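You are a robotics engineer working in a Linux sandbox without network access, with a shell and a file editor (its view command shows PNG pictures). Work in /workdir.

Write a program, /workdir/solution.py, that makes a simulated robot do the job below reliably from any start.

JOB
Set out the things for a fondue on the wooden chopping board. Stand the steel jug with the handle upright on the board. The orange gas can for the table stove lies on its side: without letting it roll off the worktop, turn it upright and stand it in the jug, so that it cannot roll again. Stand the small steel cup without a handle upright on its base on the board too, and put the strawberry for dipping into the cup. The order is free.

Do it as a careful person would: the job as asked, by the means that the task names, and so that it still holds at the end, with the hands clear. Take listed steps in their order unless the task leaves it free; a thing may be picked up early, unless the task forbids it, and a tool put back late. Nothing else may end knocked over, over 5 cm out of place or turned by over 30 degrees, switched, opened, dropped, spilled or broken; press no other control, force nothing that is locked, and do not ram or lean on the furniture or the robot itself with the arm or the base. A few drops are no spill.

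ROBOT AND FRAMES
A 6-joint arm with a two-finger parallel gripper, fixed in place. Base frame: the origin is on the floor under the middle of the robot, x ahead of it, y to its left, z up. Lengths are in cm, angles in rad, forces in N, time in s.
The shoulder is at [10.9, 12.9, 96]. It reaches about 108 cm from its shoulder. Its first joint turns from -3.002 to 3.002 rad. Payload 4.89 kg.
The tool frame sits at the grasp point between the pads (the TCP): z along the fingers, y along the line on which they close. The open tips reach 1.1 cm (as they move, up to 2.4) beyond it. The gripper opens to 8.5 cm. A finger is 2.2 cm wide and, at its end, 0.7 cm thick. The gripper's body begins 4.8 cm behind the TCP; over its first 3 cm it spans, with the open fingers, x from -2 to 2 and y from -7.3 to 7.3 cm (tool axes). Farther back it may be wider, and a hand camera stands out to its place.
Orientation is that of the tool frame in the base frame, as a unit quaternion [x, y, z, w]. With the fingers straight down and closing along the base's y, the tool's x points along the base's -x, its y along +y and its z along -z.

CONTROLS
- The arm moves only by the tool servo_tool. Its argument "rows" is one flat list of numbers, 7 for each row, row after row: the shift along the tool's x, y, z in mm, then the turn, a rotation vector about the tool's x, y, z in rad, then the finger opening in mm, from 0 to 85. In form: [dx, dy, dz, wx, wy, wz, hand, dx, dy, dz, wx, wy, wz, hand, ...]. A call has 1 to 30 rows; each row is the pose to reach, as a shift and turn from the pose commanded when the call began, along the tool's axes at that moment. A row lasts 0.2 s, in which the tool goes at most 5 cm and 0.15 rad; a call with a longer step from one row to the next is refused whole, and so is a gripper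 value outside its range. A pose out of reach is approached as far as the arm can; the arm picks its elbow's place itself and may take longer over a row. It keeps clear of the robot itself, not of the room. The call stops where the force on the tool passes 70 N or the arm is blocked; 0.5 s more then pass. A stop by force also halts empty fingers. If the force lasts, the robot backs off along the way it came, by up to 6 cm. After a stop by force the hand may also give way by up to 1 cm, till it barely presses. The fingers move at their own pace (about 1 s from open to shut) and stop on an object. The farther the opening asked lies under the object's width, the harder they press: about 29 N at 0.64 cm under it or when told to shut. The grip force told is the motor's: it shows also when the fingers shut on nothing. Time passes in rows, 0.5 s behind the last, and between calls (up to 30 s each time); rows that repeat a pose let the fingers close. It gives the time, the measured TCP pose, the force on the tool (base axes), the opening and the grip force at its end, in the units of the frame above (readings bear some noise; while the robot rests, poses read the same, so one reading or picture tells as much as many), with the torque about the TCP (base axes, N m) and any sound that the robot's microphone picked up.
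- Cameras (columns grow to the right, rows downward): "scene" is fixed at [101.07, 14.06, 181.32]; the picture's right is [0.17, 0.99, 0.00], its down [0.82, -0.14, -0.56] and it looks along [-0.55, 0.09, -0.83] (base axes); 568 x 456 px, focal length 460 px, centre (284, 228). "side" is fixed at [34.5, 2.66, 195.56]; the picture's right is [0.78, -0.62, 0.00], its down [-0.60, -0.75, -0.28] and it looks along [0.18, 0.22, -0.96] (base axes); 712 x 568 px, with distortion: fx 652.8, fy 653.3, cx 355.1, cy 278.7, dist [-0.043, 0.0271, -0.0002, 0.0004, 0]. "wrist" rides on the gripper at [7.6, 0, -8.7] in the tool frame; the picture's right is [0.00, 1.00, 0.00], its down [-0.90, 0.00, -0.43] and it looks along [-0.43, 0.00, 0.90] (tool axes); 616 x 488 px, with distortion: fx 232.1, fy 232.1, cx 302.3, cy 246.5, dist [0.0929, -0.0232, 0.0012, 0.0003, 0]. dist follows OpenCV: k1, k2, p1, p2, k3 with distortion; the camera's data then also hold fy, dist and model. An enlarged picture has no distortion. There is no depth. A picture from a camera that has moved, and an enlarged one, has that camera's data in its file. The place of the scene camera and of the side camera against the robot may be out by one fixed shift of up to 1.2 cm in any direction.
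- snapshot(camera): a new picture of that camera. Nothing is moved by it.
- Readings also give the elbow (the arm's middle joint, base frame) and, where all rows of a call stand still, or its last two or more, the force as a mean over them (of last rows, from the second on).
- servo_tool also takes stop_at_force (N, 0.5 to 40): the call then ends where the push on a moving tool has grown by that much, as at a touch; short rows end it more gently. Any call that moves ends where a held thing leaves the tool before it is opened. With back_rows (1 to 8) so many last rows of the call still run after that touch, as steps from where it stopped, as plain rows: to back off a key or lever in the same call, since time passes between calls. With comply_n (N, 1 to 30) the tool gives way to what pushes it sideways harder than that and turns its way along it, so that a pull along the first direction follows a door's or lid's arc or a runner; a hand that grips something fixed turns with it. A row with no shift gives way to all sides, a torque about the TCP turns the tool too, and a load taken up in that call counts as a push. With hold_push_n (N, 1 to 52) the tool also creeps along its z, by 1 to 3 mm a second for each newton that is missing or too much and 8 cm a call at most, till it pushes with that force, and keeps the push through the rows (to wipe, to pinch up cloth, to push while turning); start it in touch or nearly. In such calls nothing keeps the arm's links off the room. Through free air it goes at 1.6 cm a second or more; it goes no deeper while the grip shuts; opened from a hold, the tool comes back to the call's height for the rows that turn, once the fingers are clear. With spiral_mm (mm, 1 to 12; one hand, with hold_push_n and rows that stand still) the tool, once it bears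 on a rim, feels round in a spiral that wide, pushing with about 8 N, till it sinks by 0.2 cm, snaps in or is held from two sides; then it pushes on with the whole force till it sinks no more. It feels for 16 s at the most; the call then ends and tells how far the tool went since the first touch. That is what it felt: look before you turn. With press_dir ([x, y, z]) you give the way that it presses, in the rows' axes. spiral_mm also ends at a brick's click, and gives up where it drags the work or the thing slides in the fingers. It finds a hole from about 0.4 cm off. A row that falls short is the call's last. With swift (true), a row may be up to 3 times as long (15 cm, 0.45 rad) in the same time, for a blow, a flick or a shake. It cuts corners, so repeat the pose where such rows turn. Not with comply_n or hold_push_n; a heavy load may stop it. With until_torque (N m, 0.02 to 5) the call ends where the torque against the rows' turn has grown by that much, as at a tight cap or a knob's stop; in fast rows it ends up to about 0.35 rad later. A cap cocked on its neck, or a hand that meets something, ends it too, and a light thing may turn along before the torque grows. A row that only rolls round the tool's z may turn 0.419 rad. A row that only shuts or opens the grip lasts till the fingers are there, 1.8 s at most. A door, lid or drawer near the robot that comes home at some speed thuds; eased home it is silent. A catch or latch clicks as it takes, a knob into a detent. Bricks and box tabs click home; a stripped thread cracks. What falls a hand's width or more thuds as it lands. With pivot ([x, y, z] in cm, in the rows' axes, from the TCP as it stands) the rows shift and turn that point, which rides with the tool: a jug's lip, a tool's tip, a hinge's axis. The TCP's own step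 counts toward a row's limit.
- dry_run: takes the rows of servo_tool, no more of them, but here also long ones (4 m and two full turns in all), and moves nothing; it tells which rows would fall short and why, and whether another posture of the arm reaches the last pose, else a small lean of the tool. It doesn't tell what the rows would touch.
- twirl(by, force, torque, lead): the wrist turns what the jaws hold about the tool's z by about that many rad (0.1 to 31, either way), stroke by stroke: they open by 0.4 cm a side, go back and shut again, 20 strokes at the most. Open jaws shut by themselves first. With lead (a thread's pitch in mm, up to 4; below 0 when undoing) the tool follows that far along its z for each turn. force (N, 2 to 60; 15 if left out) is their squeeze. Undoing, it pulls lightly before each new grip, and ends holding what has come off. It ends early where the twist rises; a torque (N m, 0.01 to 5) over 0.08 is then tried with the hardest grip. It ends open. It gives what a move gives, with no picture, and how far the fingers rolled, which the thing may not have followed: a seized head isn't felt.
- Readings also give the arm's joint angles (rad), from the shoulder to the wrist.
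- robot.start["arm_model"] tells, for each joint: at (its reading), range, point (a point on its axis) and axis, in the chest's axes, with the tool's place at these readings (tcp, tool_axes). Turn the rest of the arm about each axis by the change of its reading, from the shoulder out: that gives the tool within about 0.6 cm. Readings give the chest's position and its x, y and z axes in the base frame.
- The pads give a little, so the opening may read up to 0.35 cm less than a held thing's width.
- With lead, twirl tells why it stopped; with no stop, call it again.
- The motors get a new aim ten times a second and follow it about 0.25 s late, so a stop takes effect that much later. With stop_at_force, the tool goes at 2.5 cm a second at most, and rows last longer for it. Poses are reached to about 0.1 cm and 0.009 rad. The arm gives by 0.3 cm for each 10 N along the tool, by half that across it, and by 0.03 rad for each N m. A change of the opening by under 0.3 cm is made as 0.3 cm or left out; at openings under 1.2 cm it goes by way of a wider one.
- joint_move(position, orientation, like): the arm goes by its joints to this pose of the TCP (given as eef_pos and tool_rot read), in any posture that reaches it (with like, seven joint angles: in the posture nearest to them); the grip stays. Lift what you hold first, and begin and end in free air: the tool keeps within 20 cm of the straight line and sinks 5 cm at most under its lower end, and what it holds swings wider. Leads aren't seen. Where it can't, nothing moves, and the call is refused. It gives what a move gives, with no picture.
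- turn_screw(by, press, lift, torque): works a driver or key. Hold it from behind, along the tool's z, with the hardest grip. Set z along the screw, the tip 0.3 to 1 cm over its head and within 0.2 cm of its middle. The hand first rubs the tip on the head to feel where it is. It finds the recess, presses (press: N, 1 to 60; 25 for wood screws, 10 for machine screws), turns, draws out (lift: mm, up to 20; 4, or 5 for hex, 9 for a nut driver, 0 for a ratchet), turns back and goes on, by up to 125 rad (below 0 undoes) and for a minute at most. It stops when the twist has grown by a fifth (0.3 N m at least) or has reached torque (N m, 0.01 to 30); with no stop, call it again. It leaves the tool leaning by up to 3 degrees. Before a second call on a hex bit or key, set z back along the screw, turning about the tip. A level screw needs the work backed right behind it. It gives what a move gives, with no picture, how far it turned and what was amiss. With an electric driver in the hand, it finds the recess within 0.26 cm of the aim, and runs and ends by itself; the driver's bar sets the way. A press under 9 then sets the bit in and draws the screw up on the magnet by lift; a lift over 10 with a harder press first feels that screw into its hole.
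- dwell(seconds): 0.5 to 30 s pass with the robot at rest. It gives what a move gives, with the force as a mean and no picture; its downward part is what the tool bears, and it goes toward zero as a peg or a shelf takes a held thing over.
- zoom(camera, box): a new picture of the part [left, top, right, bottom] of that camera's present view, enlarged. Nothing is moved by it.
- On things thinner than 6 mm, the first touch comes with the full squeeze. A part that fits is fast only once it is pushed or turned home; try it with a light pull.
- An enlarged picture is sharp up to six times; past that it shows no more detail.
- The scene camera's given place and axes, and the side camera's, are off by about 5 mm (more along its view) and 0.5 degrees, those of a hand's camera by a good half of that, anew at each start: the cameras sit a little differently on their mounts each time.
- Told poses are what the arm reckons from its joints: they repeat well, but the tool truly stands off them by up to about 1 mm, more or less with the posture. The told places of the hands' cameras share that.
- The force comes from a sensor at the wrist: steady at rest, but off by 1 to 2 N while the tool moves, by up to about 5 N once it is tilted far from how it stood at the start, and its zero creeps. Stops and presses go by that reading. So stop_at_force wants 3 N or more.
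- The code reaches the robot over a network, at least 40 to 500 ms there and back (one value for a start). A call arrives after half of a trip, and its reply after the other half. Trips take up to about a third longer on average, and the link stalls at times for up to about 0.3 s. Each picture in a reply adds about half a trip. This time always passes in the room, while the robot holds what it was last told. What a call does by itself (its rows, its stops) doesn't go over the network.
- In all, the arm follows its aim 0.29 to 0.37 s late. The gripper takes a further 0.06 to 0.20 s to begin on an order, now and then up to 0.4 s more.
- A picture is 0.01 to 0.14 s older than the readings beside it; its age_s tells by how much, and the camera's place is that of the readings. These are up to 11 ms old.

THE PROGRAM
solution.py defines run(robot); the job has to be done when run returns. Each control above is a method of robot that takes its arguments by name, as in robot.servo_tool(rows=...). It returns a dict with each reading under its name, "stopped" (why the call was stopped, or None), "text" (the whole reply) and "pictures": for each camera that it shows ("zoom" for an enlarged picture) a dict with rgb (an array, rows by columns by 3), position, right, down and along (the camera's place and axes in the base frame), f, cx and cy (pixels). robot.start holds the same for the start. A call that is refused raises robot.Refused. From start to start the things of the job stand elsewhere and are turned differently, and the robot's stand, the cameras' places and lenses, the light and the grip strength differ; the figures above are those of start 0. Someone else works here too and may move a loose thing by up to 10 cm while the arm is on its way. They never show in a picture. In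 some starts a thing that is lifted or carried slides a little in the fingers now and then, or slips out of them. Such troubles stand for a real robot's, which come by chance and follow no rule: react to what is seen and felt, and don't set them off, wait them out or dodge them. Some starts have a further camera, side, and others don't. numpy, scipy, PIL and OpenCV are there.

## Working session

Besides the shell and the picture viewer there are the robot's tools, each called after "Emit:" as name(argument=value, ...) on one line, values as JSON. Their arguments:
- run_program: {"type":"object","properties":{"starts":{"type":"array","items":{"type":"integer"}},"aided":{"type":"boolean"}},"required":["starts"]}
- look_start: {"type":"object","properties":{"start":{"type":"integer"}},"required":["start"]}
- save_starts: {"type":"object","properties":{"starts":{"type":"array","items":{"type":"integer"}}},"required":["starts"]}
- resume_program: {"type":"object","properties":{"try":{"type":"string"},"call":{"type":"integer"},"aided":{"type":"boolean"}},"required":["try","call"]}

Start 0 reads:
time: 0.0
eef_pos: [38.79, 1.85, 128.76]
tool_rot: [-0.001, 1.0, -0.001, 0.001]
wrist_force: [0.0, 0.0, 0.0]
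ft_torque: [0.0, 0.0, 0.0]
opening: 8.52
gripper_force: 0.0
joint angles: [-0.365, -0.368, 0.0, 1.482, 1.117, 1.571, -0.365]
elbow: [-8.01, 6.09, 135.71]
chest position: [-0.0, -0.0, 96.0]
chest axes: [[1.0, 0.0004, 0.0], [-0.0004, 1.0, 0.0], [0.0, 0.0, 1.0]]
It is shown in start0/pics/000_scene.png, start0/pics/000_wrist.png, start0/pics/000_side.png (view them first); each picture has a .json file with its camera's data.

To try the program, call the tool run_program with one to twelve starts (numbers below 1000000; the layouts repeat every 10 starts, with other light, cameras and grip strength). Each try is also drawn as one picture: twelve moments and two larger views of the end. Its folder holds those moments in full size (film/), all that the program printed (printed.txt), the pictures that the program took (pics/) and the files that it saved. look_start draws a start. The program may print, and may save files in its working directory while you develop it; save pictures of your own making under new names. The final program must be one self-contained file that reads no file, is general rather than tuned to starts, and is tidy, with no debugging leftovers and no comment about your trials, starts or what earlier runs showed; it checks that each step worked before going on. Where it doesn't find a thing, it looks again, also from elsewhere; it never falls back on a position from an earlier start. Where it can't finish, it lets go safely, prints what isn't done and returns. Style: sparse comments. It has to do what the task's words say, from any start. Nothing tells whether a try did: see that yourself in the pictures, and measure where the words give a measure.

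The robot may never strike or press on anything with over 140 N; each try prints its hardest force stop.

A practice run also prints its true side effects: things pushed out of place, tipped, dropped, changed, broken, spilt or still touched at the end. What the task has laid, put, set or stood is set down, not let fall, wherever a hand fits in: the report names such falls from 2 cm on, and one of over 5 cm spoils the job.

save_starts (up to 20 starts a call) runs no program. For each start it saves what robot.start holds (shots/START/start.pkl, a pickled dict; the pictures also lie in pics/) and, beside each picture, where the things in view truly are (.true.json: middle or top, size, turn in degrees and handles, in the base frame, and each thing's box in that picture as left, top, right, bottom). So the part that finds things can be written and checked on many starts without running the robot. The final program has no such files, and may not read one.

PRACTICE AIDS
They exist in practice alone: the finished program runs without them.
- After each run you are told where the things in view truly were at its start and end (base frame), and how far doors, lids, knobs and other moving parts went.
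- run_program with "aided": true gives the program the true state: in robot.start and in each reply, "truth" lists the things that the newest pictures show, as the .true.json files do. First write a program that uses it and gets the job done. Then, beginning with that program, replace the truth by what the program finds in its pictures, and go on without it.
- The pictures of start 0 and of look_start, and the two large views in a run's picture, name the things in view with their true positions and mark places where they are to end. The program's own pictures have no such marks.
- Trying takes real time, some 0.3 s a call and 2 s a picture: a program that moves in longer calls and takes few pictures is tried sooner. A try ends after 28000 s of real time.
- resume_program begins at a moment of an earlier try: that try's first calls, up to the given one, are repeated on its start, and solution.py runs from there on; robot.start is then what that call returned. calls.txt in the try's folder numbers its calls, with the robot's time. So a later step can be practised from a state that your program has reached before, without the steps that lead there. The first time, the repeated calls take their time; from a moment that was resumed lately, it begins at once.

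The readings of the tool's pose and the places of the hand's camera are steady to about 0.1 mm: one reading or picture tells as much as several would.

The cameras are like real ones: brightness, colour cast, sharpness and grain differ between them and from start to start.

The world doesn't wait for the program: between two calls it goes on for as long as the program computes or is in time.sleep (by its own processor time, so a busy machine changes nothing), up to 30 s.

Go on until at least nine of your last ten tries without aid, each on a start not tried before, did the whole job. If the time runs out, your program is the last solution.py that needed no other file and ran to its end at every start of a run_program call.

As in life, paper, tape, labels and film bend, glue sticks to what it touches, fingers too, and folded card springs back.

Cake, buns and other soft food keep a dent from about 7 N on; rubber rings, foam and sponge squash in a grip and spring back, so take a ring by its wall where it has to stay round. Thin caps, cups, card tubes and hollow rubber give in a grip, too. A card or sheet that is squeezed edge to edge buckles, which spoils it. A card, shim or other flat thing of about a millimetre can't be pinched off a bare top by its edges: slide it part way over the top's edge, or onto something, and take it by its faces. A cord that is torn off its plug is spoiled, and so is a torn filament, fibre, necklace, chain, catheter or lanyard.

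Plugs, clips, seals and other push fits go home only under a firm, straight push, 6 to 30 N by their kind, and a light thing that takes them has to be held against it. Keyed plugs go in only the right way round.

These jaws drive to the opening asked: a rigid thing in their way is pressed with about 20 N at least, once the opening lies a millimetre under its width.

```bash
cd /workdir; ls -laR . | head -50; cat start0/pics/*.json; nproc; python3 -c "import numpy, scipy, cv2, sys; print(numpy.__version__, scipy.__version__, cv2.__version__, sys.version)"; pip list 2>/dev/null | head -60
```

```text
.:
total 16
drwxr-xr-x  4 agent agent 4096 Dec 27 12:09 .
drwxr-xr-x 22 root  root  4096 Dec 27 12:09 ..
drwxr-xr-x  2 agent agent 4096 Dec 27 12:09 pics
drwxr-xr-x  3 agent agent 4096 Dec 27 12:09 start0

./pics:
total 8
drwxr-xr-x 2 agent agent 4096 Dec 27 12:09 .
drwxr-xr-x 4 agent agent 4096 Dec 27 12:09 ..

./start0:
total 12
drwxr-xr-x 3 agent agent 4096 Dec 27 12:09 .
drwxr-xr-x 4 agent agent 4096 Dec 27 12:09 ..
drwxr-xr-x 2 agent agent 4096 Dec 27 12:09 pics

./start0/pics:
total 1336
drwxr-xr-x 2 agent agent   4096 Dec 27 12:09 .
drwxr-xr-x 3 agent agent   4096 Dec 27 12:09 ..
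-rw-r--r-- 1 agent agent    196 Jan  1  1970 000_scene.json
-rw-r--r-- 1 agent agent 419787 Jan  1  1970 000_scene.png
-rw-r--r-- 1 agent agent    271 Jan  1  1970 000_side.json
-rw-r--r-- 1 agent agent 520612 Jan  1  1970 000_side.png
-rw-r--r-- 1 agent agent    272 Jan  1  1970 000_wrist.json
-rw-r--r-- 1 agent agent 400405 Jan  1  1970 000_wrist.png
{"position": [101.07, 14.06, 181.32], "right": [0.1674, 0.9859, 0.0], "down": [0.8185, -0.1389, -0.5575], "along": [-0.5496, 0.0933, -0.8302], "f": 459.7, "cx": 284.0, "cy": 228.0, "age_s": 0.031}{"position": [34.5, 2.66, 195.56], "right": [0.7814, -0.624, 0.0], "down": [-0.5982, -0.7492, -0.2843], "along": [0.1774, 0.2222, -0.9587], "f": 652.8, "cx": 355.1, "cy": 278.7, "fy": 653.3, "dist": [-0.043, 0.0271, -0.0002, 0.0004, 0], "model": "radial", "age_s": 0.035}{"position": [31.11, 1.82, 137.42], "right": [-0.0024, 1.0, -0.0014], "down": [0.9017, 0.0028, 0.4323], "along": [0.4323, -0.0002, -0.9017], "f": 232.1, "cx": 302.3, "cy": 246.5, "fy": 232.1, "dist": [0.0929, -0.0232, 0.0012, 0.0003, 0], "model": "radial", "age_s": 0.035}2
2.3.5 1.16.1 4.12.0 3.13.15 (main, Aug  5 2026, 12:25:43) [GCC 15.3.0]
```

View /workdir/start0/pics/000_scene.png

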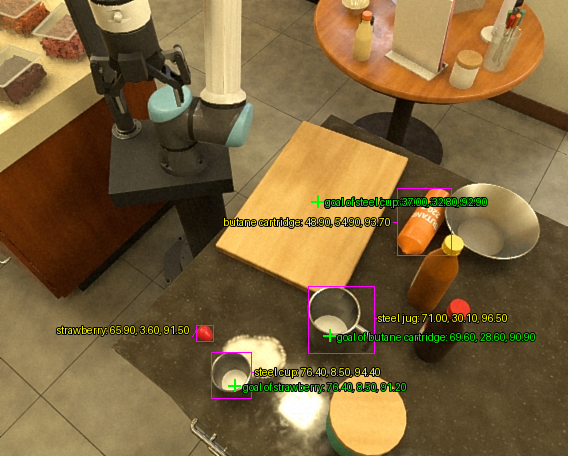

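View /workdir/start0/pics/000_wrist.png

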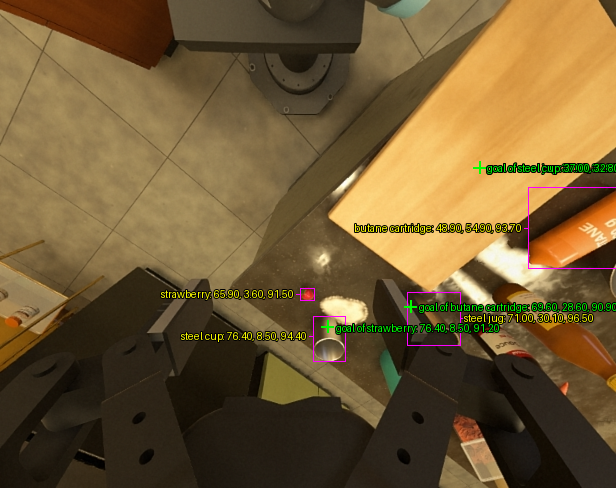

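View /workdir/start0/pics/000_side.png

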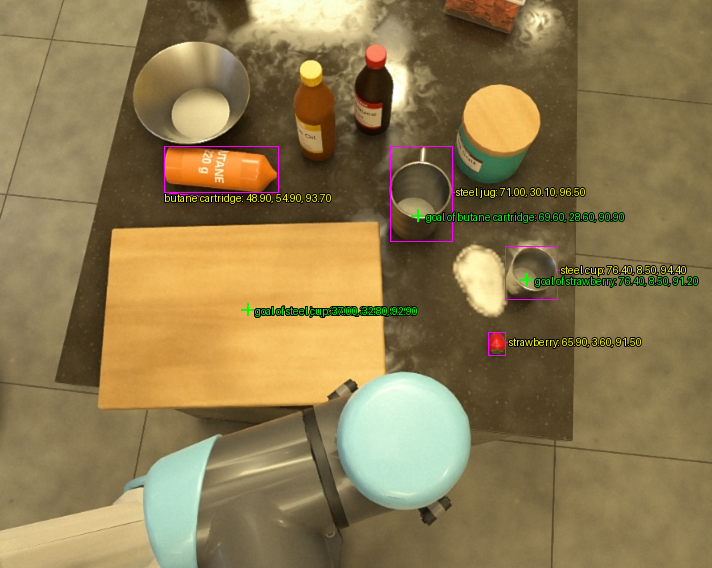

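Emit:
save_starts(starts=[0,1,2,3,4,5,6,7,8,9,10,11,12,13,14,15,16,17,18,19])

```text
shots/0: start.pkl, pics/000_scene.true.json, pics/000_wrist.true.json, pics/000_side.true.json
shots/1: start.pkl, pics/000_scene.true.json, pics/000_wrist.true.json, pics/000_side.true.json
shots/2: start.pkl, pics/000_scene.true.json, pics/000_wrist.true.json, pics/000_side.true.json
shots/3: start.pkl, pics/000_scene.true.json, pics/000_wrist.true.json, pics/000_side.true.json
shots/4: start.pkl, pics/000_scene.true.json, pics/000_wrist.true.json, pics/000_side.true.json
shots/5: start.pkl, pics/000_scene.true.json, pics/000_wrist.true.json, pics/000_side.true.json
shots/6: start.pkl, pics/000_scene.true.json, pics/000_wrist.true.json, pics/000_side.true.json
shots/7: start.pkl, pics/000_scene.true.json, pics/000_wrist.true.json, pics/000_side.true.json
shots/8: start.pkl, pics/000_scene.true.json, pics/000_wrist.true.json, pics/000_side.true.json
shots/9: start.pkl, pics/000_scene.true.json, pics/000_wrist.true.json, pics/000_side.true.json
shots/10: start.pkl, pics/000_scene.true.json, pics/000_wrist.true.json, pics/000_side.true.json
shots/11: start.pkl, pics/000_scene.true.json, pics/000_wrist.true.json, pics/000_side.true.json
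shots/12: start.pkl, pics/000_scene.true.json, pics/000_wrist.true.json, pics/000_side.true.json
shots/13: start.pkl, pics/000_scene.true.json, pics/000_wrist.true.json, pics/000_side.true.json
shots/14: start.pkl, pics/000_scene.true.json, pics/000_wrist.true.json, pics/000_side.true.json
shots/15: start.pkl, pics/000_scene.true.json, pics/000_wrist.true.json, pics/000_side.true.json
shots/16: start.pkl, pics/000_scene.true.json, pics/000_wrist.true.json, pics/000_side.true.json
shots/17: start.pkl, pics/000_scene.true.json, pics/000_wrist.true.json, pics/000_side.true.json
shots/18: start.pkl, pics/000_scene.true.json, pics/000_wrist.true.json, pics/000_side.true.json
shots/19: start.pkl, pics/000_scene.true.json, pics/000_wrist.true.json, pics/000_side.true.json
```

```bash
cd /workdir; ls -R shots/0; cat shots/0/pics/000_scene.true.json; echo; python3 -c "
import pickle
d=pickle.load(open('shots/0/start.pkl','rb'))
for k,v in d.items():
    if k=='pictures':
        for c,p in v.items(): print(c,{a:(b if a!='rgb' else b.shape) for a,b in p.items()})
    else: print(k,v)
"
```

```text
shots/0:
pics
start.pkl

shots/0/pics:
000_scene.json
000_scene.png
000_scene.true.json
000_side.json
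000_side.png
000_side.true.json
000_wrist.json
000_wrist.png
000_wrist.true.json
{"time_s": 0.0, "things": [{"name": "steel jug", "centre": [71.0, 30.1, 96.5], "size": [13.7, 9.6, 12.0], "yaw": 45.0, "tilt": 0, "foot_top_z": [90.5, 102.5], "box": [308, 286, 374, 353]}, {"name": "chopping board", "top": [37.0, 32.8, 92.9], "size": [43.0, 28.0], "yaw": -37.0}, {"name": "butane cartridge", "centre": [48.9, 54.9, 93.7], "size": [6.4, 18.5, 6.4], "yaw": 45.0, "tilt": 0, "foot_top_z": [90.5, 96.9], "box": [397, 188, 451, 255]}, {"name": "jug", "top": [69.6, 28.6, 90.9], "size": [5.7, 5.7], "yaw": 45.0}, {"name": "steel cup", "centre": [76.4, 8.5, 94.4], "size": [7.2, 7.2, 7.8], "yaw": 56.0, "tilt": 0, "foot_top_z": [90.5, 98.3], "box": [211, 352, 251, 398]}, {"name": "strawberry", "centre": [65.9, 3.6, 91.5], "size": [2.8, 3.4, 2.8], "yaw": -56.0, "tilt": 35, "foot_top_z": [89.2, 93.9], "box": [196, 325, 213, 341]}]}
stopped None
text time: 0.0
eef_pos: [38.79, 1.85, 128.76]
tool_rot: [-0.001, 1.0, -0.001, 0.001]
wrist_force: [0.0, 0.0, 0.0]
ft_torque: [0.0, 0.0, 0.0]
opening: 8.52
gripper_force: 0.0
joint angles: [-0.365, -0.368, 0.0, 1.482, 1.117, 1.571, -0.365]
elbow: [-8.01, 6.09, 135.71]
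chest position: [-0.0, -0.0, 96.0]
chest axes: [[1.0, 0.0004, 0.0], [-0.0004, 1.0, 0.0], [0.0, 0.0, 1.0]]
time 0.0
eef_pos [38.79, 1.85, 128.76]
tool_rot [-0.001, 1.0, -0.001, 0.001]
wrist_force [0.0, 0.0, 0.0]
ft_torque [0.0, 0.0, 0.0]
opening 8.52
gripper_force 0.0
joint angles [-0.365, -0.368, 0.0, 1.482, 1.117, 1.571, -0.365]
elbow [-8.01, 6.09, 135.71]
chest position [-0.0, -0.0, 96.0]
chest axes [[1.0, 0.0004, 0.0], [-0.0004, 1.0, 0.0], [0.0, 0.0, 1.0]]
scene {'position': array([101.07,  14.06, 181.32]), 'right': array([0.1674, 0.9859, 0.    ]), 'down': array([ 0.8185, -0.1389, -0.5575]), 'along': array([-0.5496,  0.0933, -0.8302]), 'f': 459.7, 'cx': 284.0, 'cy': 228.0, 'age_s': 0.031, 'rgb': (456, 568, 3)}
wrist {'position': array([ 31.11,   1.82, 137.42]), 'right': array([-0.0024,  1.    , -0.0014]), 'down': array([0.9017, 0.0028, 0.4323]), 'along': array([ 4.323e-01, -2.000e-04, -9.017e-01]), 'f': 232.1, 'cx': 302.3, 'cy': 246.5, 'fy': 232.1, 'dist': array([ 0.0929, -0.0232,  0.0012,  0.0003,  0.    ]), 'model': 'radial', 'age_s': 0.035, 'rgb': (488, 616, 3)}
side {'position': array([ 34.5 ,   2.66, 195.56]), 'right': array([ 0.7814, -0.624 ,  0.    ]), 'down': array([-0.5982, -0.7492, -0.2843]), 'along': array([ 0.1774,  0.2222, -0.9587]), 'f': 652.8, 'cx': 355.1, 'cy': 278.7, 'fy': 653.3, 'dist': array([-0.043 ,  0.0271, -0.0002,  0.0004,  0.    ]), 'model': 'radial', 'age_s': 0.035, 'rgb': (568, 712, 3)}
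arm_model {'at': [-0.36425, -0.36739, 0.0, 1.48231, 1.11701, 1.57097, -0.36512], 'range': [[-2.96706, 2.96706], [-1.65806, 1.95477], [0.0, 0.0], [0.03491, 2.86234], [-1.15192, 4.76475], [-2.96706, 2.96706], [-3.05433, 3.05433]], 'point': [[6.0, 0.0, 0.0], [10.92, 12.89, 0.0], [10.92, 12.89, 0.0], [-8.01, 6.09, 39.66], [24.87, -6.45, 56.92], [29.4, 5.42, 56.92], [38.76, 1.85, 46.95]], 'axis': [[0.0, 0.0, 1.0], [0.3562, 0.9344, 0.0], [0.0, 0.0, 0.0], [0.3562, 0.9344, 0.0], [-0.3562, -0.9344, 0.0], [-0.9344, 0.3562, -0.0022], [0.002, -0.001, -1.0]], 'slides': [False, False, False, False, False, False, False], 'tcp': [38.79, 1.84, 32.74], 'tool_axes': [[-1.0, -0.0009, -0.002], [-0.0009, 1.0, -0.001], [0.002, -0.001, -1.0]]}
```

```bash
cd /workdir; mkdir -p v; python3 -c "
import pickle,cv2,numpy as np
for cam in ['scene','side','wrist']:
  for base in (0,10):
    ims=[]
    for s in range(base,base+10):
        d=pickle.load(open(f'shots/{s}/start.pkl','rb'))
        p=d['pictures'].get(cam)
        im=cv2.resize(p['rgb'][...,::-1],(568,456)) if p else np.zeros((456,568,3),np.uint8)
        im=im.copy(); cv2.putText(im,str(s),(5,25),0,1,(0,255,0),2)
        ims.append(im)
    ims+= [np.zeros_like(ims[0])]*2
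    cv2.imwrite(f'v/{cam}{base}.png',np.vstack([np.hstack(ims[i:i+3]) for i in range(0,12,3)]))
"
```

```text
(no output)
```

View /workdir/v/scene0.png

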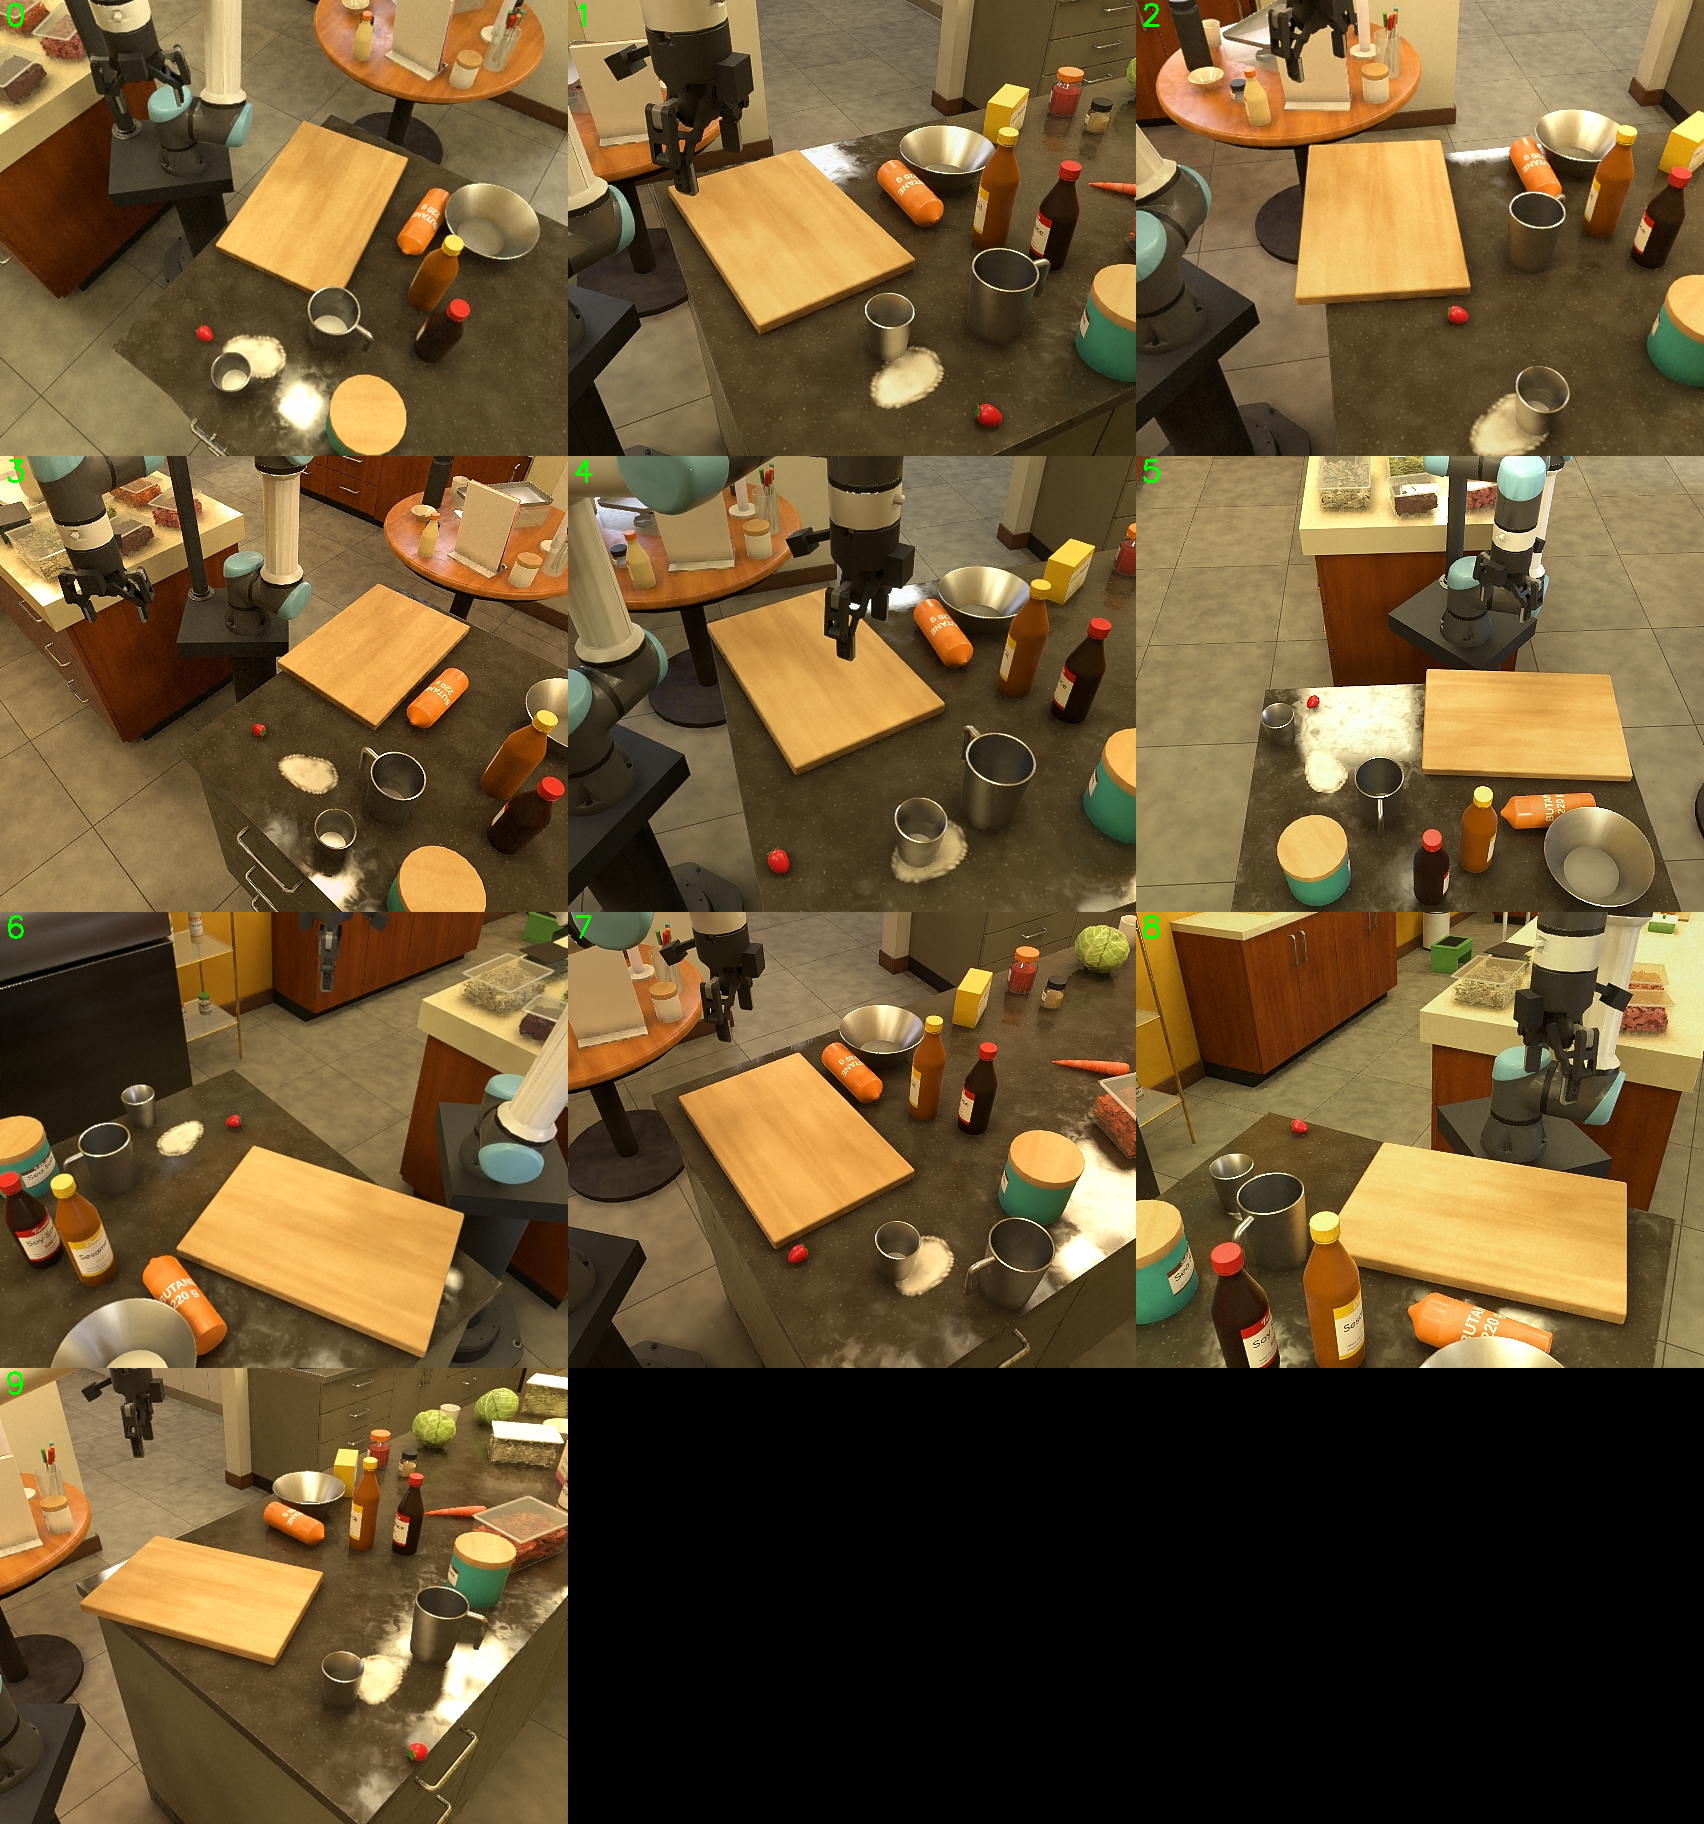

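View /workdir/v/scene10.png

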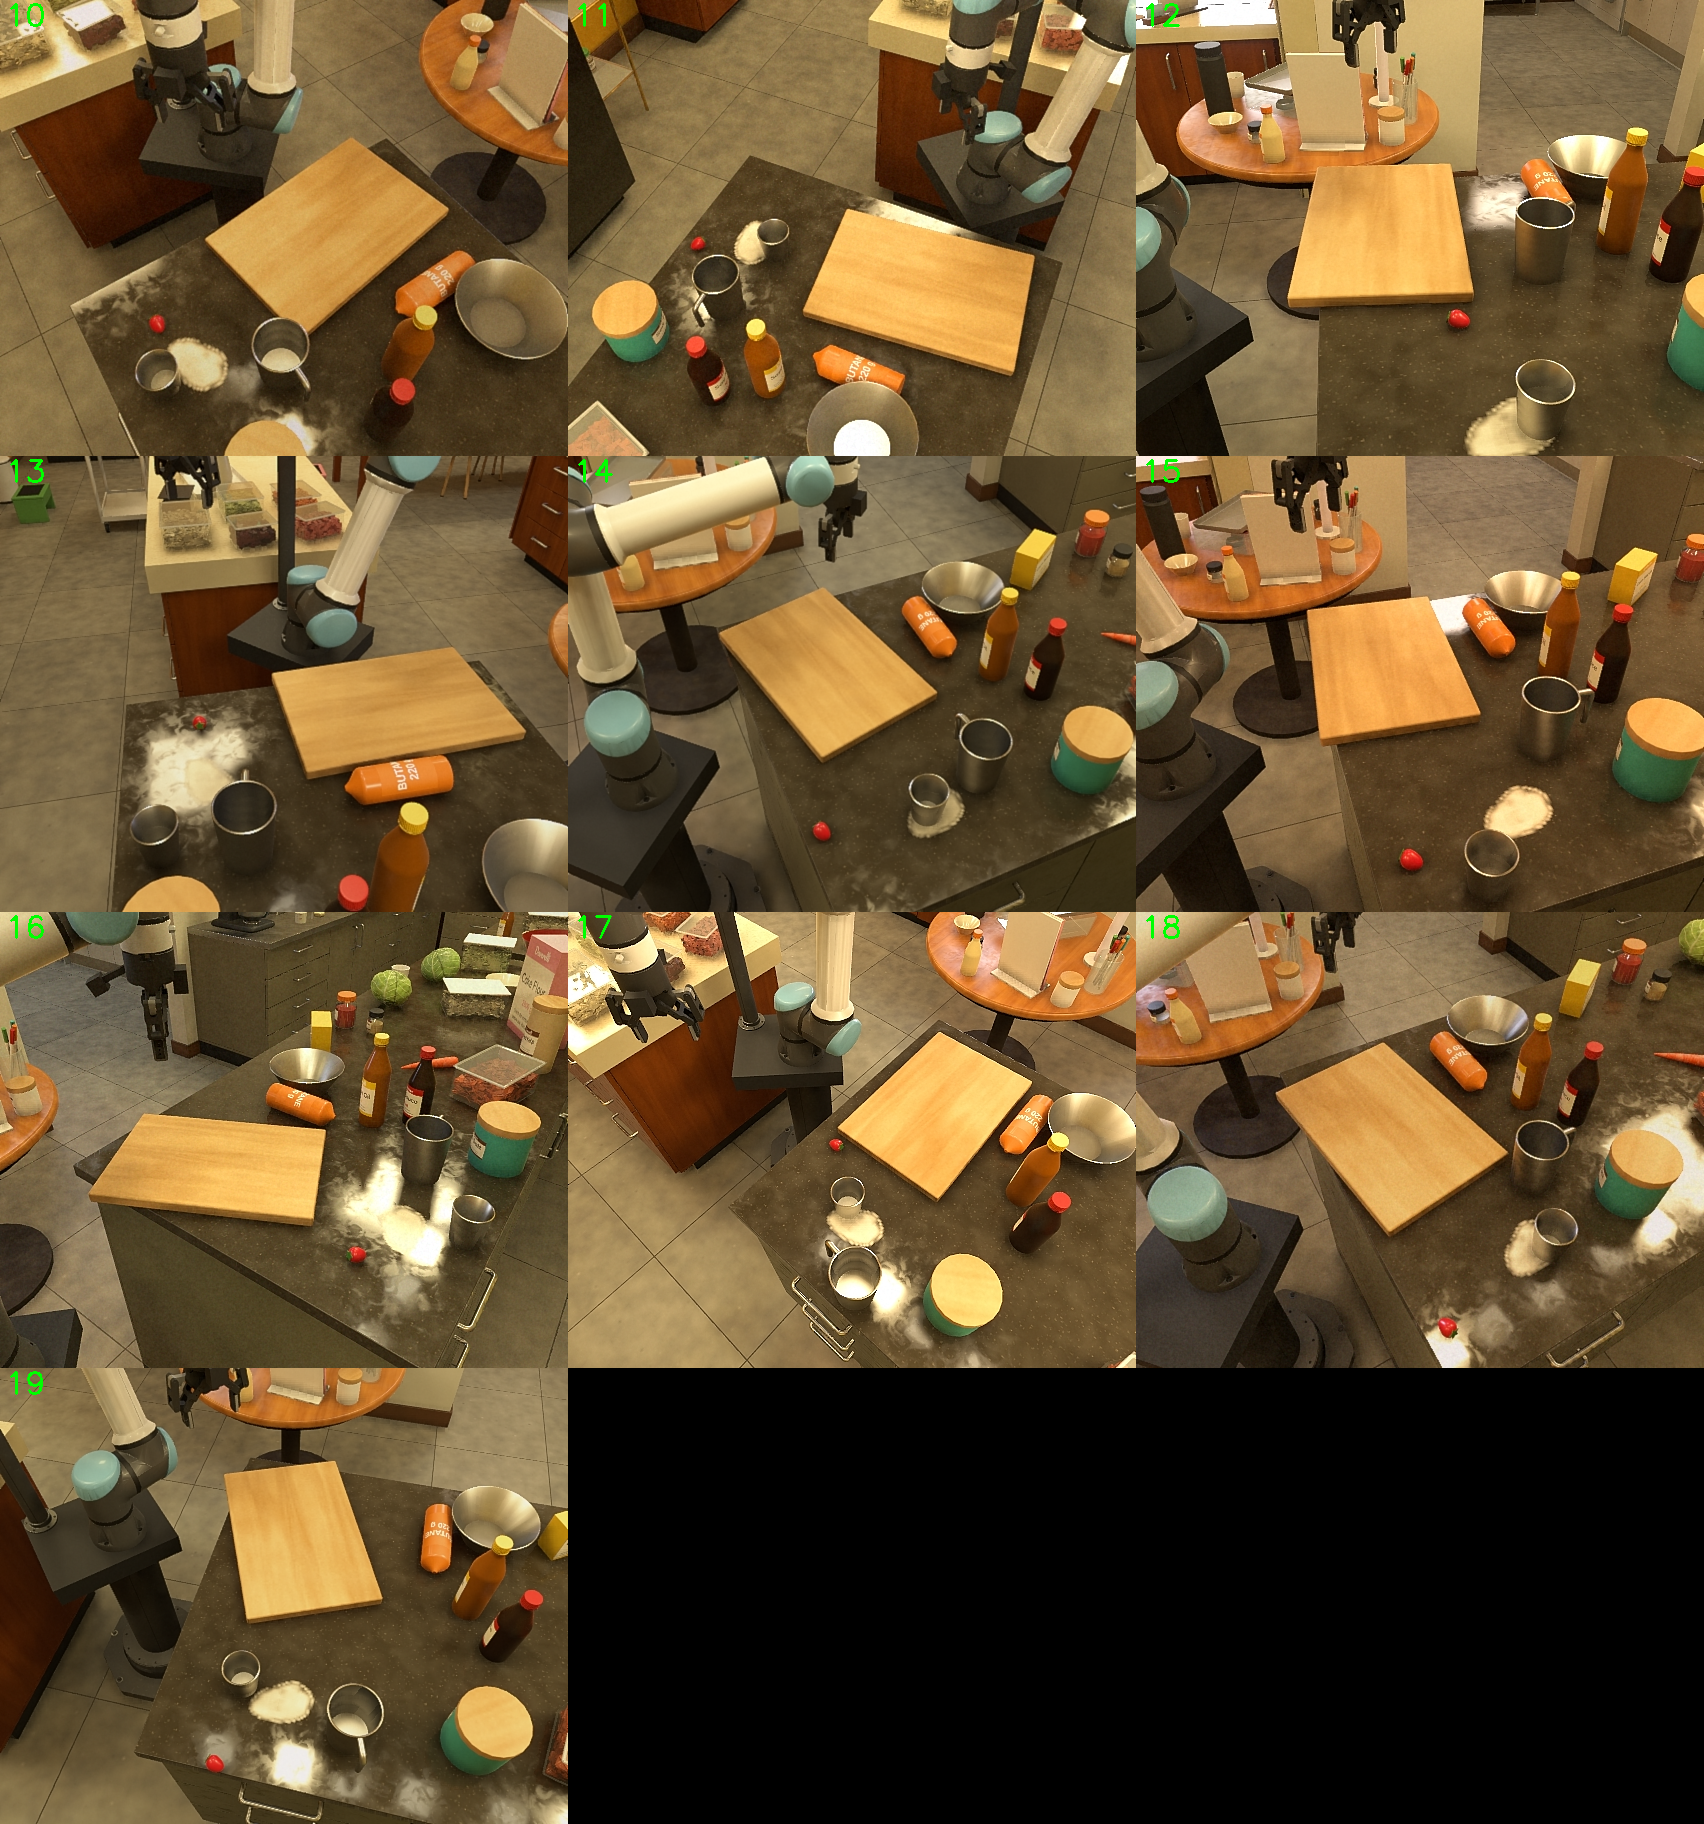

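```bash
cd /workdir; python3 -c "
import pickle,json,glob,numpy as np
for s in range(20):
    d=pickle.load(open(f'shots/{s}/start.pkl','rb'))
    print(s,d['eef_pos'],d['tool_rot'],d['chest position'],d['arm_model']['point'][1],list(d['pictures']),d['pictures']['scene']['position'],d['pictures']['scene']['f'],d['pictures']['wrist']['f'],d['pictures']['wrist']['rgb'].shape)
    if s<12:
      T={}
      for f in glob.glob(f'shots/{s}/pics/*.true.json'):
        for t in json.load(open(f))['things']: T[t['name']]=t
      for n,t in sorted(T.items()): print('    ',n,t.get('centre',t.get('top')),t['size'],t['yaw'],t.get('tilt'),t.get('foot_top_z'))
"
```

```text
0 [38.79, 1.85, 128.76] [-0.001, 1.0, -0.001, 0.001] [-0.0, -0.0, 96.0] [10.92, 12.89, 0.0] ['scene', 'wrist', 'side'] [101.07  14.06 181.32] 459.7 232.1 (488, 616, 3)
     butane cartridge [48.9, 54.9, 93.7] [6.4, 18.5, 6.4] 45.0 0 [90.5, 96.9]
     chopping board [37.0, 32.8, 92.9] [43.0, 28.0] -37.0 None None
     jug [69.6, 28.6, 90.9] [5.7, 5.7] 45.0 None None
     steel cup [76.4, 8.5, 94.4] [7.2, 7.2, 7.8] 56.0 0 [90.5, 98.3]
     steel jug [71.0, 30.1, 96.5] [13.7, 9.6, 12.0] 45.0 0 [90.5, 102.5]
     strawberry [65.9, 3.6, 91.5] [2.8, 3.4, 2.8] -56.0 35 [89.2, 93.9]
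1 [49.85, -2.1, 126.67] [-0.001, 1.0, 0.001, 0.0] [0.02, -0.0, 96.0] [10.85, 12.92, 0.0] ['scene', 'wrist', 'side'] [ 82.19 -48.05 159.56] 583.3 232.1 (488, 616, 3)
     butane cartridge [61.0, 46.5, 93.7] [6.4, 18.5, 6.4] 45.0 0 [90.5, 96.9]
     chopping board [39.7, 31.2, 92.9] [43.0, 28.0] -38.0 None None
     jug [81.7, 20.2, 90.9] [5.7, 5.7] 45.0 None None
     steel cup [67.2, 10.4, 94.4] [7.2, 7.2, 7.8] 33.0 0 [90.5, 98.3]
     steel jug [83.1, 21.7, 96.5] [13.7, 9.6, 12.0] 45.0 0 [90.5, 102.5]
     strawberry [83.8, 2.6, 91.5] [2.8, 3.4, 2.8] -90.0 35 [89.2, 93.9]
2 [27.68, 27.16, 128.22] [-0.003, 1.0, 0.0, 0.0] [-0.0, 0.01, 95.99] [-0.63, 12.1, 0.0] ['scene', 'wrist', 'side'] [ 82.48 -27.93 166.73] 565.8 232.1 (488, 616, 3)
     butane cartridge [49.5, 65.0, 93.7] [6.4, 18.5, 6.4] 45.0 0 [90.5, 96.9]
     chopping board [28.2, 38.4, 91.7] [45.0, 30.0, 2.5] -50.0 0 [90.5, 93.0]
     jug [58.3, 44.8, 90.9] [5.7, 5.7] 80.0 None None
     steel cup [73.7, 16.3, 94.4] [7.2, 7.2, 7.8] 73.0 0 [90.5, 98.3]
     steel jug [58.6, 46.9, 96.5] [13.7, 9.6, 12.0] 80.0 0 [90.5, 102.5]
     strawberry [55.1, 25.1, 91.5] [2.8, 3.4, 2.8] -73.0 35 [89.2, 93.9]
3 [53.02, -18.3, 120.3] [0.0, 1.0, 0.0, 0.001] [-0.0, 0.0, 96.0] [14.25, 11.06, 0.0] ['scene', 'wrist', 'side'] [113.94  11.58 170.16] 428.1 232.1 (488, 616, 3)
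     butane cartridge [51.3, 46.1, 93.7] [6.4, 18.5, 6.4] 45.0 0 [90.5, 96.9]
     chopping board [31.1, 35.9, 92.9] [43.0, 28.0] -43.0 None None
     jug [75.5, 31.6, 90.9] [5.7, 5.7] -144.0 None None
     steel cup [83.3, 20.3, 94.4] [7.2, 7.2, 7.8] 148.0 0 [90.5, 98.3]
     steel jug [73.8, 30.3, 96.5] [13.7, 9.6, 12.0] -144.0 0 [90.5, 102.5]
     strawberry [57.7, 5.8, 91.5] [2.8, 3.4, 2.8] 125.0 35 [89.2, 93.9]
4 [53.93, 15.45, 121.27] [0.0, 1.0, 0.0, 0.0] [0.01, -0.01, 96.02] [5.42, 13.79, 0.0] ['scene', 'wrist', 'side'] [ 78.18 -32.87 162.97] 547.0 232.1 (488, 616, 3)
     butane cartridge [52.9, 54.6, 93.7] [6.4, 18.5, 6.4] 45.0 0 [90.5, 96.9]
     chopping board [33.0, 36.4, 91.7] [45.0, 30.0, 2.5] -33.0 0 [90.5, 93.0]
     jug [73.2, 20.3, 90.9] [5.7, 5.7] 141.0 None None
     sesame oil bottle [69.3, 49.5, 102.0] [6.4, 6.4, 23.0] -106.0 0 [90.5, 113.5]
     steel cup [66.4, 8.6, 94.4] [7.2, 7.2, 7.8] 126.0 0 [90.5, 98.3]
     steel jug [71.6, 21.6, 96.5] [13.7, 9.6, 12.0] 141.0 0 [90.5, 102.5]
     strawberry [50.1, -2.8, 91.5] [2.8, 3.4, 2.8] -125.0 35 [89.2, 93.9]
5 [35.51, 30.75, 124.59] [0.0, 1.0, 0.001, 0.0] [-0.01, 0.0, 96.01] [-0.44, 12.21, 0.0] ['scene', 'wrist', 'side'] [115.51  81.77 203.83] 626.4 232.1 (488, 616, 3)
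     butane cartridge [49.5, 55.5, 93.7] [6.4, 18.5, 6.4] 45.0 0 [90.5, 96.9]
     chopping board [32.4, 37.3, 91.7] [45.0, 30.0, 2.5] 130.0 0 [90.5, 93.0]
     jug [70.2, 29.2, 90.9] [5.7, 5.7] 45.0 None None
     sesame oil bottle [66.0, 50.4, 102.0] [6.4, 6.4, 23.0] -106.0 0 [90.5, 113.5]
     steel cup [71.8, -0.8, 94.4] [7.2, 7.2, 7.8] -58.0 0 [90.5, 98.3]
     steel jug [71.7, 30.7, 96.5] [13.7, 9.6, 12.0] 45.0 0 [90.5, 102.5]
     strawberry [60.8, -2.9, 91.5] [2.8, 3.4, 2.8] -92.0 35 [89.2, 93.9]
6 [47.97, 6.5, 128.04] [-0.001, 1.0, 0.001, 0.0] [-0.01, -0.0, 95.99] [8.31, 13.61, 0.0] ['scene', 'wrist', 'side'] [ 44.98  99.6  171.22] 529.8 232.1 (488, 616, 3)
     butane cartridge [67.4, 54.3, 93.7] [6.4, 18.5, 6.4] 45.0 0 [90.5, 96.9]
     chopping board [44.9, 37.1, 92.9] [43.0, 28.0] -18.0 None None
     jug [88.0, 27.9, 90.9] [5.7, 5.7] 45.0 None None
     steel cup [88.7, 8.3, 94.4] [7.2, 7.2, 7.8] 59.0 0 [90.5, 98.3]
     steel jug [89.5, 29.4, 96.5] [13.7, 9.6, 12.0] 45.0 0 [90.5, 102.5]
     strawberry [67.7, 7.1, 91.5] [2.8, 3.4, 2.8] -89.0 35 [89.2, 93.9]
7 [36.88, 29.79, 122.9] [0.0, 1.0, 0.0, 0.0] [-0.02, 0.01, 95.99] [0.0, 12.43, 0.0] ['scene', 'wrist', 'side'] [ 70.36 -37.54 170.13] 547.9 232.1 (488, 616, 3)
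     butane cartridge [50.1, 56.1, 93.7] [6.4, 18.5, 6.4] 45.0 0 [90.5, 96.9]
     chopping board [40.9, 36.5, 91.7] [45.0, 30.0, 2.5] 136.0 0 [90.5, 93.0]
     jug [85.1, 12.0, 90.9] [5.7, 5.7] -144.0 None None
     sesame oil bottle [66.5, 51.0, 102.0] [6.4, 6.4, 23.0] -106.0 0 [90.5, 113.5]
     steel cup [67.0, 11.6, 94.4] [7.2, 7.2, 7.8] -37.0 0 [90.5, 98.3]
     steel jug [83.4, 10.7, 96.5] [13.7, 9.6, 12.0] -144.0 0 [90.5, 102.5]
     strawberry [50.7, 9.6, 91.5] [2.8, 3.4, 2.8] 131.0 35 [89.2, 93.9]
8 [25.59, 39.94, 119.98] [0.0, 1.0, 0.0, 0.0] [-0.01, -0.01, 96.0] [-3.98, 9.53, 0.0] ['scene', 'wrist', 'side'] [ 64.48  97.02 155.54] 584.2 232.1 (488, 616, 3)
     butane cartridge [41.6, 54.7, 93.7] [6.4, 18.5, 6.4] 45.0 0 [90.5, 96.9]
     chopping board [30.1, 33.0, 91.7] [45.0, 30.0, 2.5] -37.0 0 [90.5, 93.0]
     jug [62.3, 28.4, 90.9] [5.7, 5.7] 45.0 None None
     sesame oil bottle [58.1, 49.6, 102.0] [6.4, 6.4, 23.0] -106.0 0 [90.5, 113.5]
     steel cup [67.2, 13.6, 94.4] [7.2, 7.2, 7.8] -10.0 0 [90.5, 98.3]
     steel jug [63.8, 29.8, 96.5] [13.7, 9.6, 12.0] 45.0 0 [90.5, 102.5]
     steel mixing bowl [45.3, 68.0, 94.3] [20.0, 19.5, 7.7] -45.0 0 [90.5, 98.2]
     strawberry [53.1, -5.4, 91.5] [2.8, 3.4, 2.8] 46.0 35 [89.2, 93.9]
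9 [29.82, 44.5, 121.93] [0.003, 1.0, 0.001, 0.001] [0.01, -0.01, 95.99] [-4.0, 9.51, 0.0] ['scene', 'wrist', 'side'] [ 57.38 -56.16 160.92] 509.9 232.1 (488, 616, 3)
     butane cartridge [61.5, 60.5, 93.7] [6.4, 18.5, 6.4] 45.0 0 [90.5, 96.9]
     chopping board [40.8, 34.7, 91.7] [45.0, 30.0, 2.5] -22.0 0 [90.5, 93.0]
     jug [86.7, 16.9, 90.9] [5.7, 5.7] -26.0 None None
     steel cup [67.7, 4.9, 94.4] [7.2, 7.2, 7.8] -47.0 0 [90.5, 98.3]
     steel jug [88.5, 16.0, 96.5] [13.7, 9.6, 12.0] -26.0 0 [90.5, 102.5]
     strawberry [78.9, -7.2, 91.5] [2.8, 3.4, 2.8] -70.0 35 [89.2, 93.9]
10 [46.3, 10.16, 127.91] [0.0, 1.0, 0.0, 0.001] [-0.01, 0.01, 96.0] [7.12, 13.75, 0.0] ['scene', 'wrist', 'side'] [100.24  34.62 182.31] 504.8 232.1 (488, 616, 3)
     butane cartridge [48.9, 54.9, 93.7] [6.4, 18.5, 6.4] 45.0 0 [90.5, 96.9]
     chopping board [37.0, 32.8, 91.7] [45.0, 30.0, 2.5] -37.0 0 [90.5, 93.0]
     jug [69.6, 28.6, 90.9] [5.7, 5.7] 45.0 None None
     steel cup [76.4, 8.5, 94.4] [7.2, 7.2, 7.8] 56.0 0 [90.5, 98.3]
     steel jug [71.0, 30.1, 96.5] [13.7, 9.6, 12.0] 45.0 0 [90.5, 102.5]
     strawberry [65.9, 3.6, 91.5] [2.8, 3.4, 2.8] -56.0 35 [89.2, 93.9]
11 [31.98, 21.94, 128.96] [0.0, 1.0, 0.0, 0.001] [-0.01, -0.01, 96.0] [1.97, 13.2, 0.0] ['scene', 'wrist', 'side'] [ 79.82  97.11 209.27] 626.4 232.1 (488, 616, 3)
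     butane cartridge [61.0, 46.5, 93.7] [6.4, 18.5, 6.4] 45.0 0 [90.5, 96.9]
     chopping board [39.7, 31.2, 91.7] [45.0, 30.0, 2.5] -38.0 0 [90.5, 93.0]
     jug [81.7, 20.2, 90.9] [5.7, 5.7] 45.0 None None
     steel cup [67.2, 10.4, 94.4] [7.2, 7.2, 7.8] 33.0 0 [90.5, 98.3]
     steel jug [83.1, 21.6, 96.5] [13.7, 9.6, 12.0] 45.0 0 [90.5, 102.5]
     strawberry [83.8, 2.6, 91.5] [2.8, 3.4, 2.8] -90.0 35 [89.2, 93.9]
12 [27.37, 38.73, 124.68] [-0.001, 1.0, 0.0, 0.001] [-0.0, 0.0, 96.01] [-3.49, 10.01, 0.0] ['scene', 'wrist', 'side'] [ 91.44 -31.68 153.99] 585.4 232.1 (488, 616, 3)
13 [37.76, -9.13, 128.59] [-0.001, 1.0, -0.001, 0.001] [-0.01, 0.01, 95.99] [14.87, 10.58, 0.0] ['scene', 'wrist', 'side'] [110.64  61.61 163.19] 499.0 232.1 (488, 616, 3)
14 [34.52, 44.18, 119.82] [0.0, 1.0, 0.0, 0.001] [-0.01, -0.0, 95.99] [-3.3, 10.19, 0.0] ['scene', 'wrist', 'side'] [ 78.04 -54.91 194.  ] 626.4 232.1 (488, 616, 3)
15 [32.35, 21.33, 129.46] [0.001, 1.0, -0.001, 0.0] [-0.01, -0.0, 96.01] [2.25, 13.28, 0.0] ['scene', 'wrist', 'side'] [ 83.51 -41.86 161.2 ] 537.5 232.1 (488, 616, 3)
16 [37.51, 28.96, 124.54] [0.0, 1.0, 0.0, 0.0] [0.01, 0.01, 96.02] [0.31, 12.57, 0.0] ['scene', 'wrist', 'side'] [ 44.97 -51.21 160.69] 503.5 232.1 (488, 616, 3)
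17 [46.93, -19.17, 125.33] [-0.001, 1.0, 0.0, -0.001] [-0.0, 0.0, 96.0] [15.3, 10.2, 0.0] ['scene', 'wrist', 'side'] [106.3   10.18 179.68] 423.4 232.1 (488, 616, 3)
18 [19.84, 43.08, 124.58] [0.0, 1.0, 0.0, 0.0] [-0.01, -0.02, 96.0] [-5.3, 7.93, 0.0] ['scene', 'wrist', 'side'] [ 56.19 -33.5  171.51] 485.9 232.1 (488, 616, 3)
19 [32.96, 20.44, 126.23] [0.0, 1.0, 0.0, -0.001] [0.01, 0.01, 96.01] [2.7, 13.4, 0.0] ['scene', 'wrist', 'side'] [106.35  -9.8  184.48] 499.5 232.1 (488, 616, 3)
```

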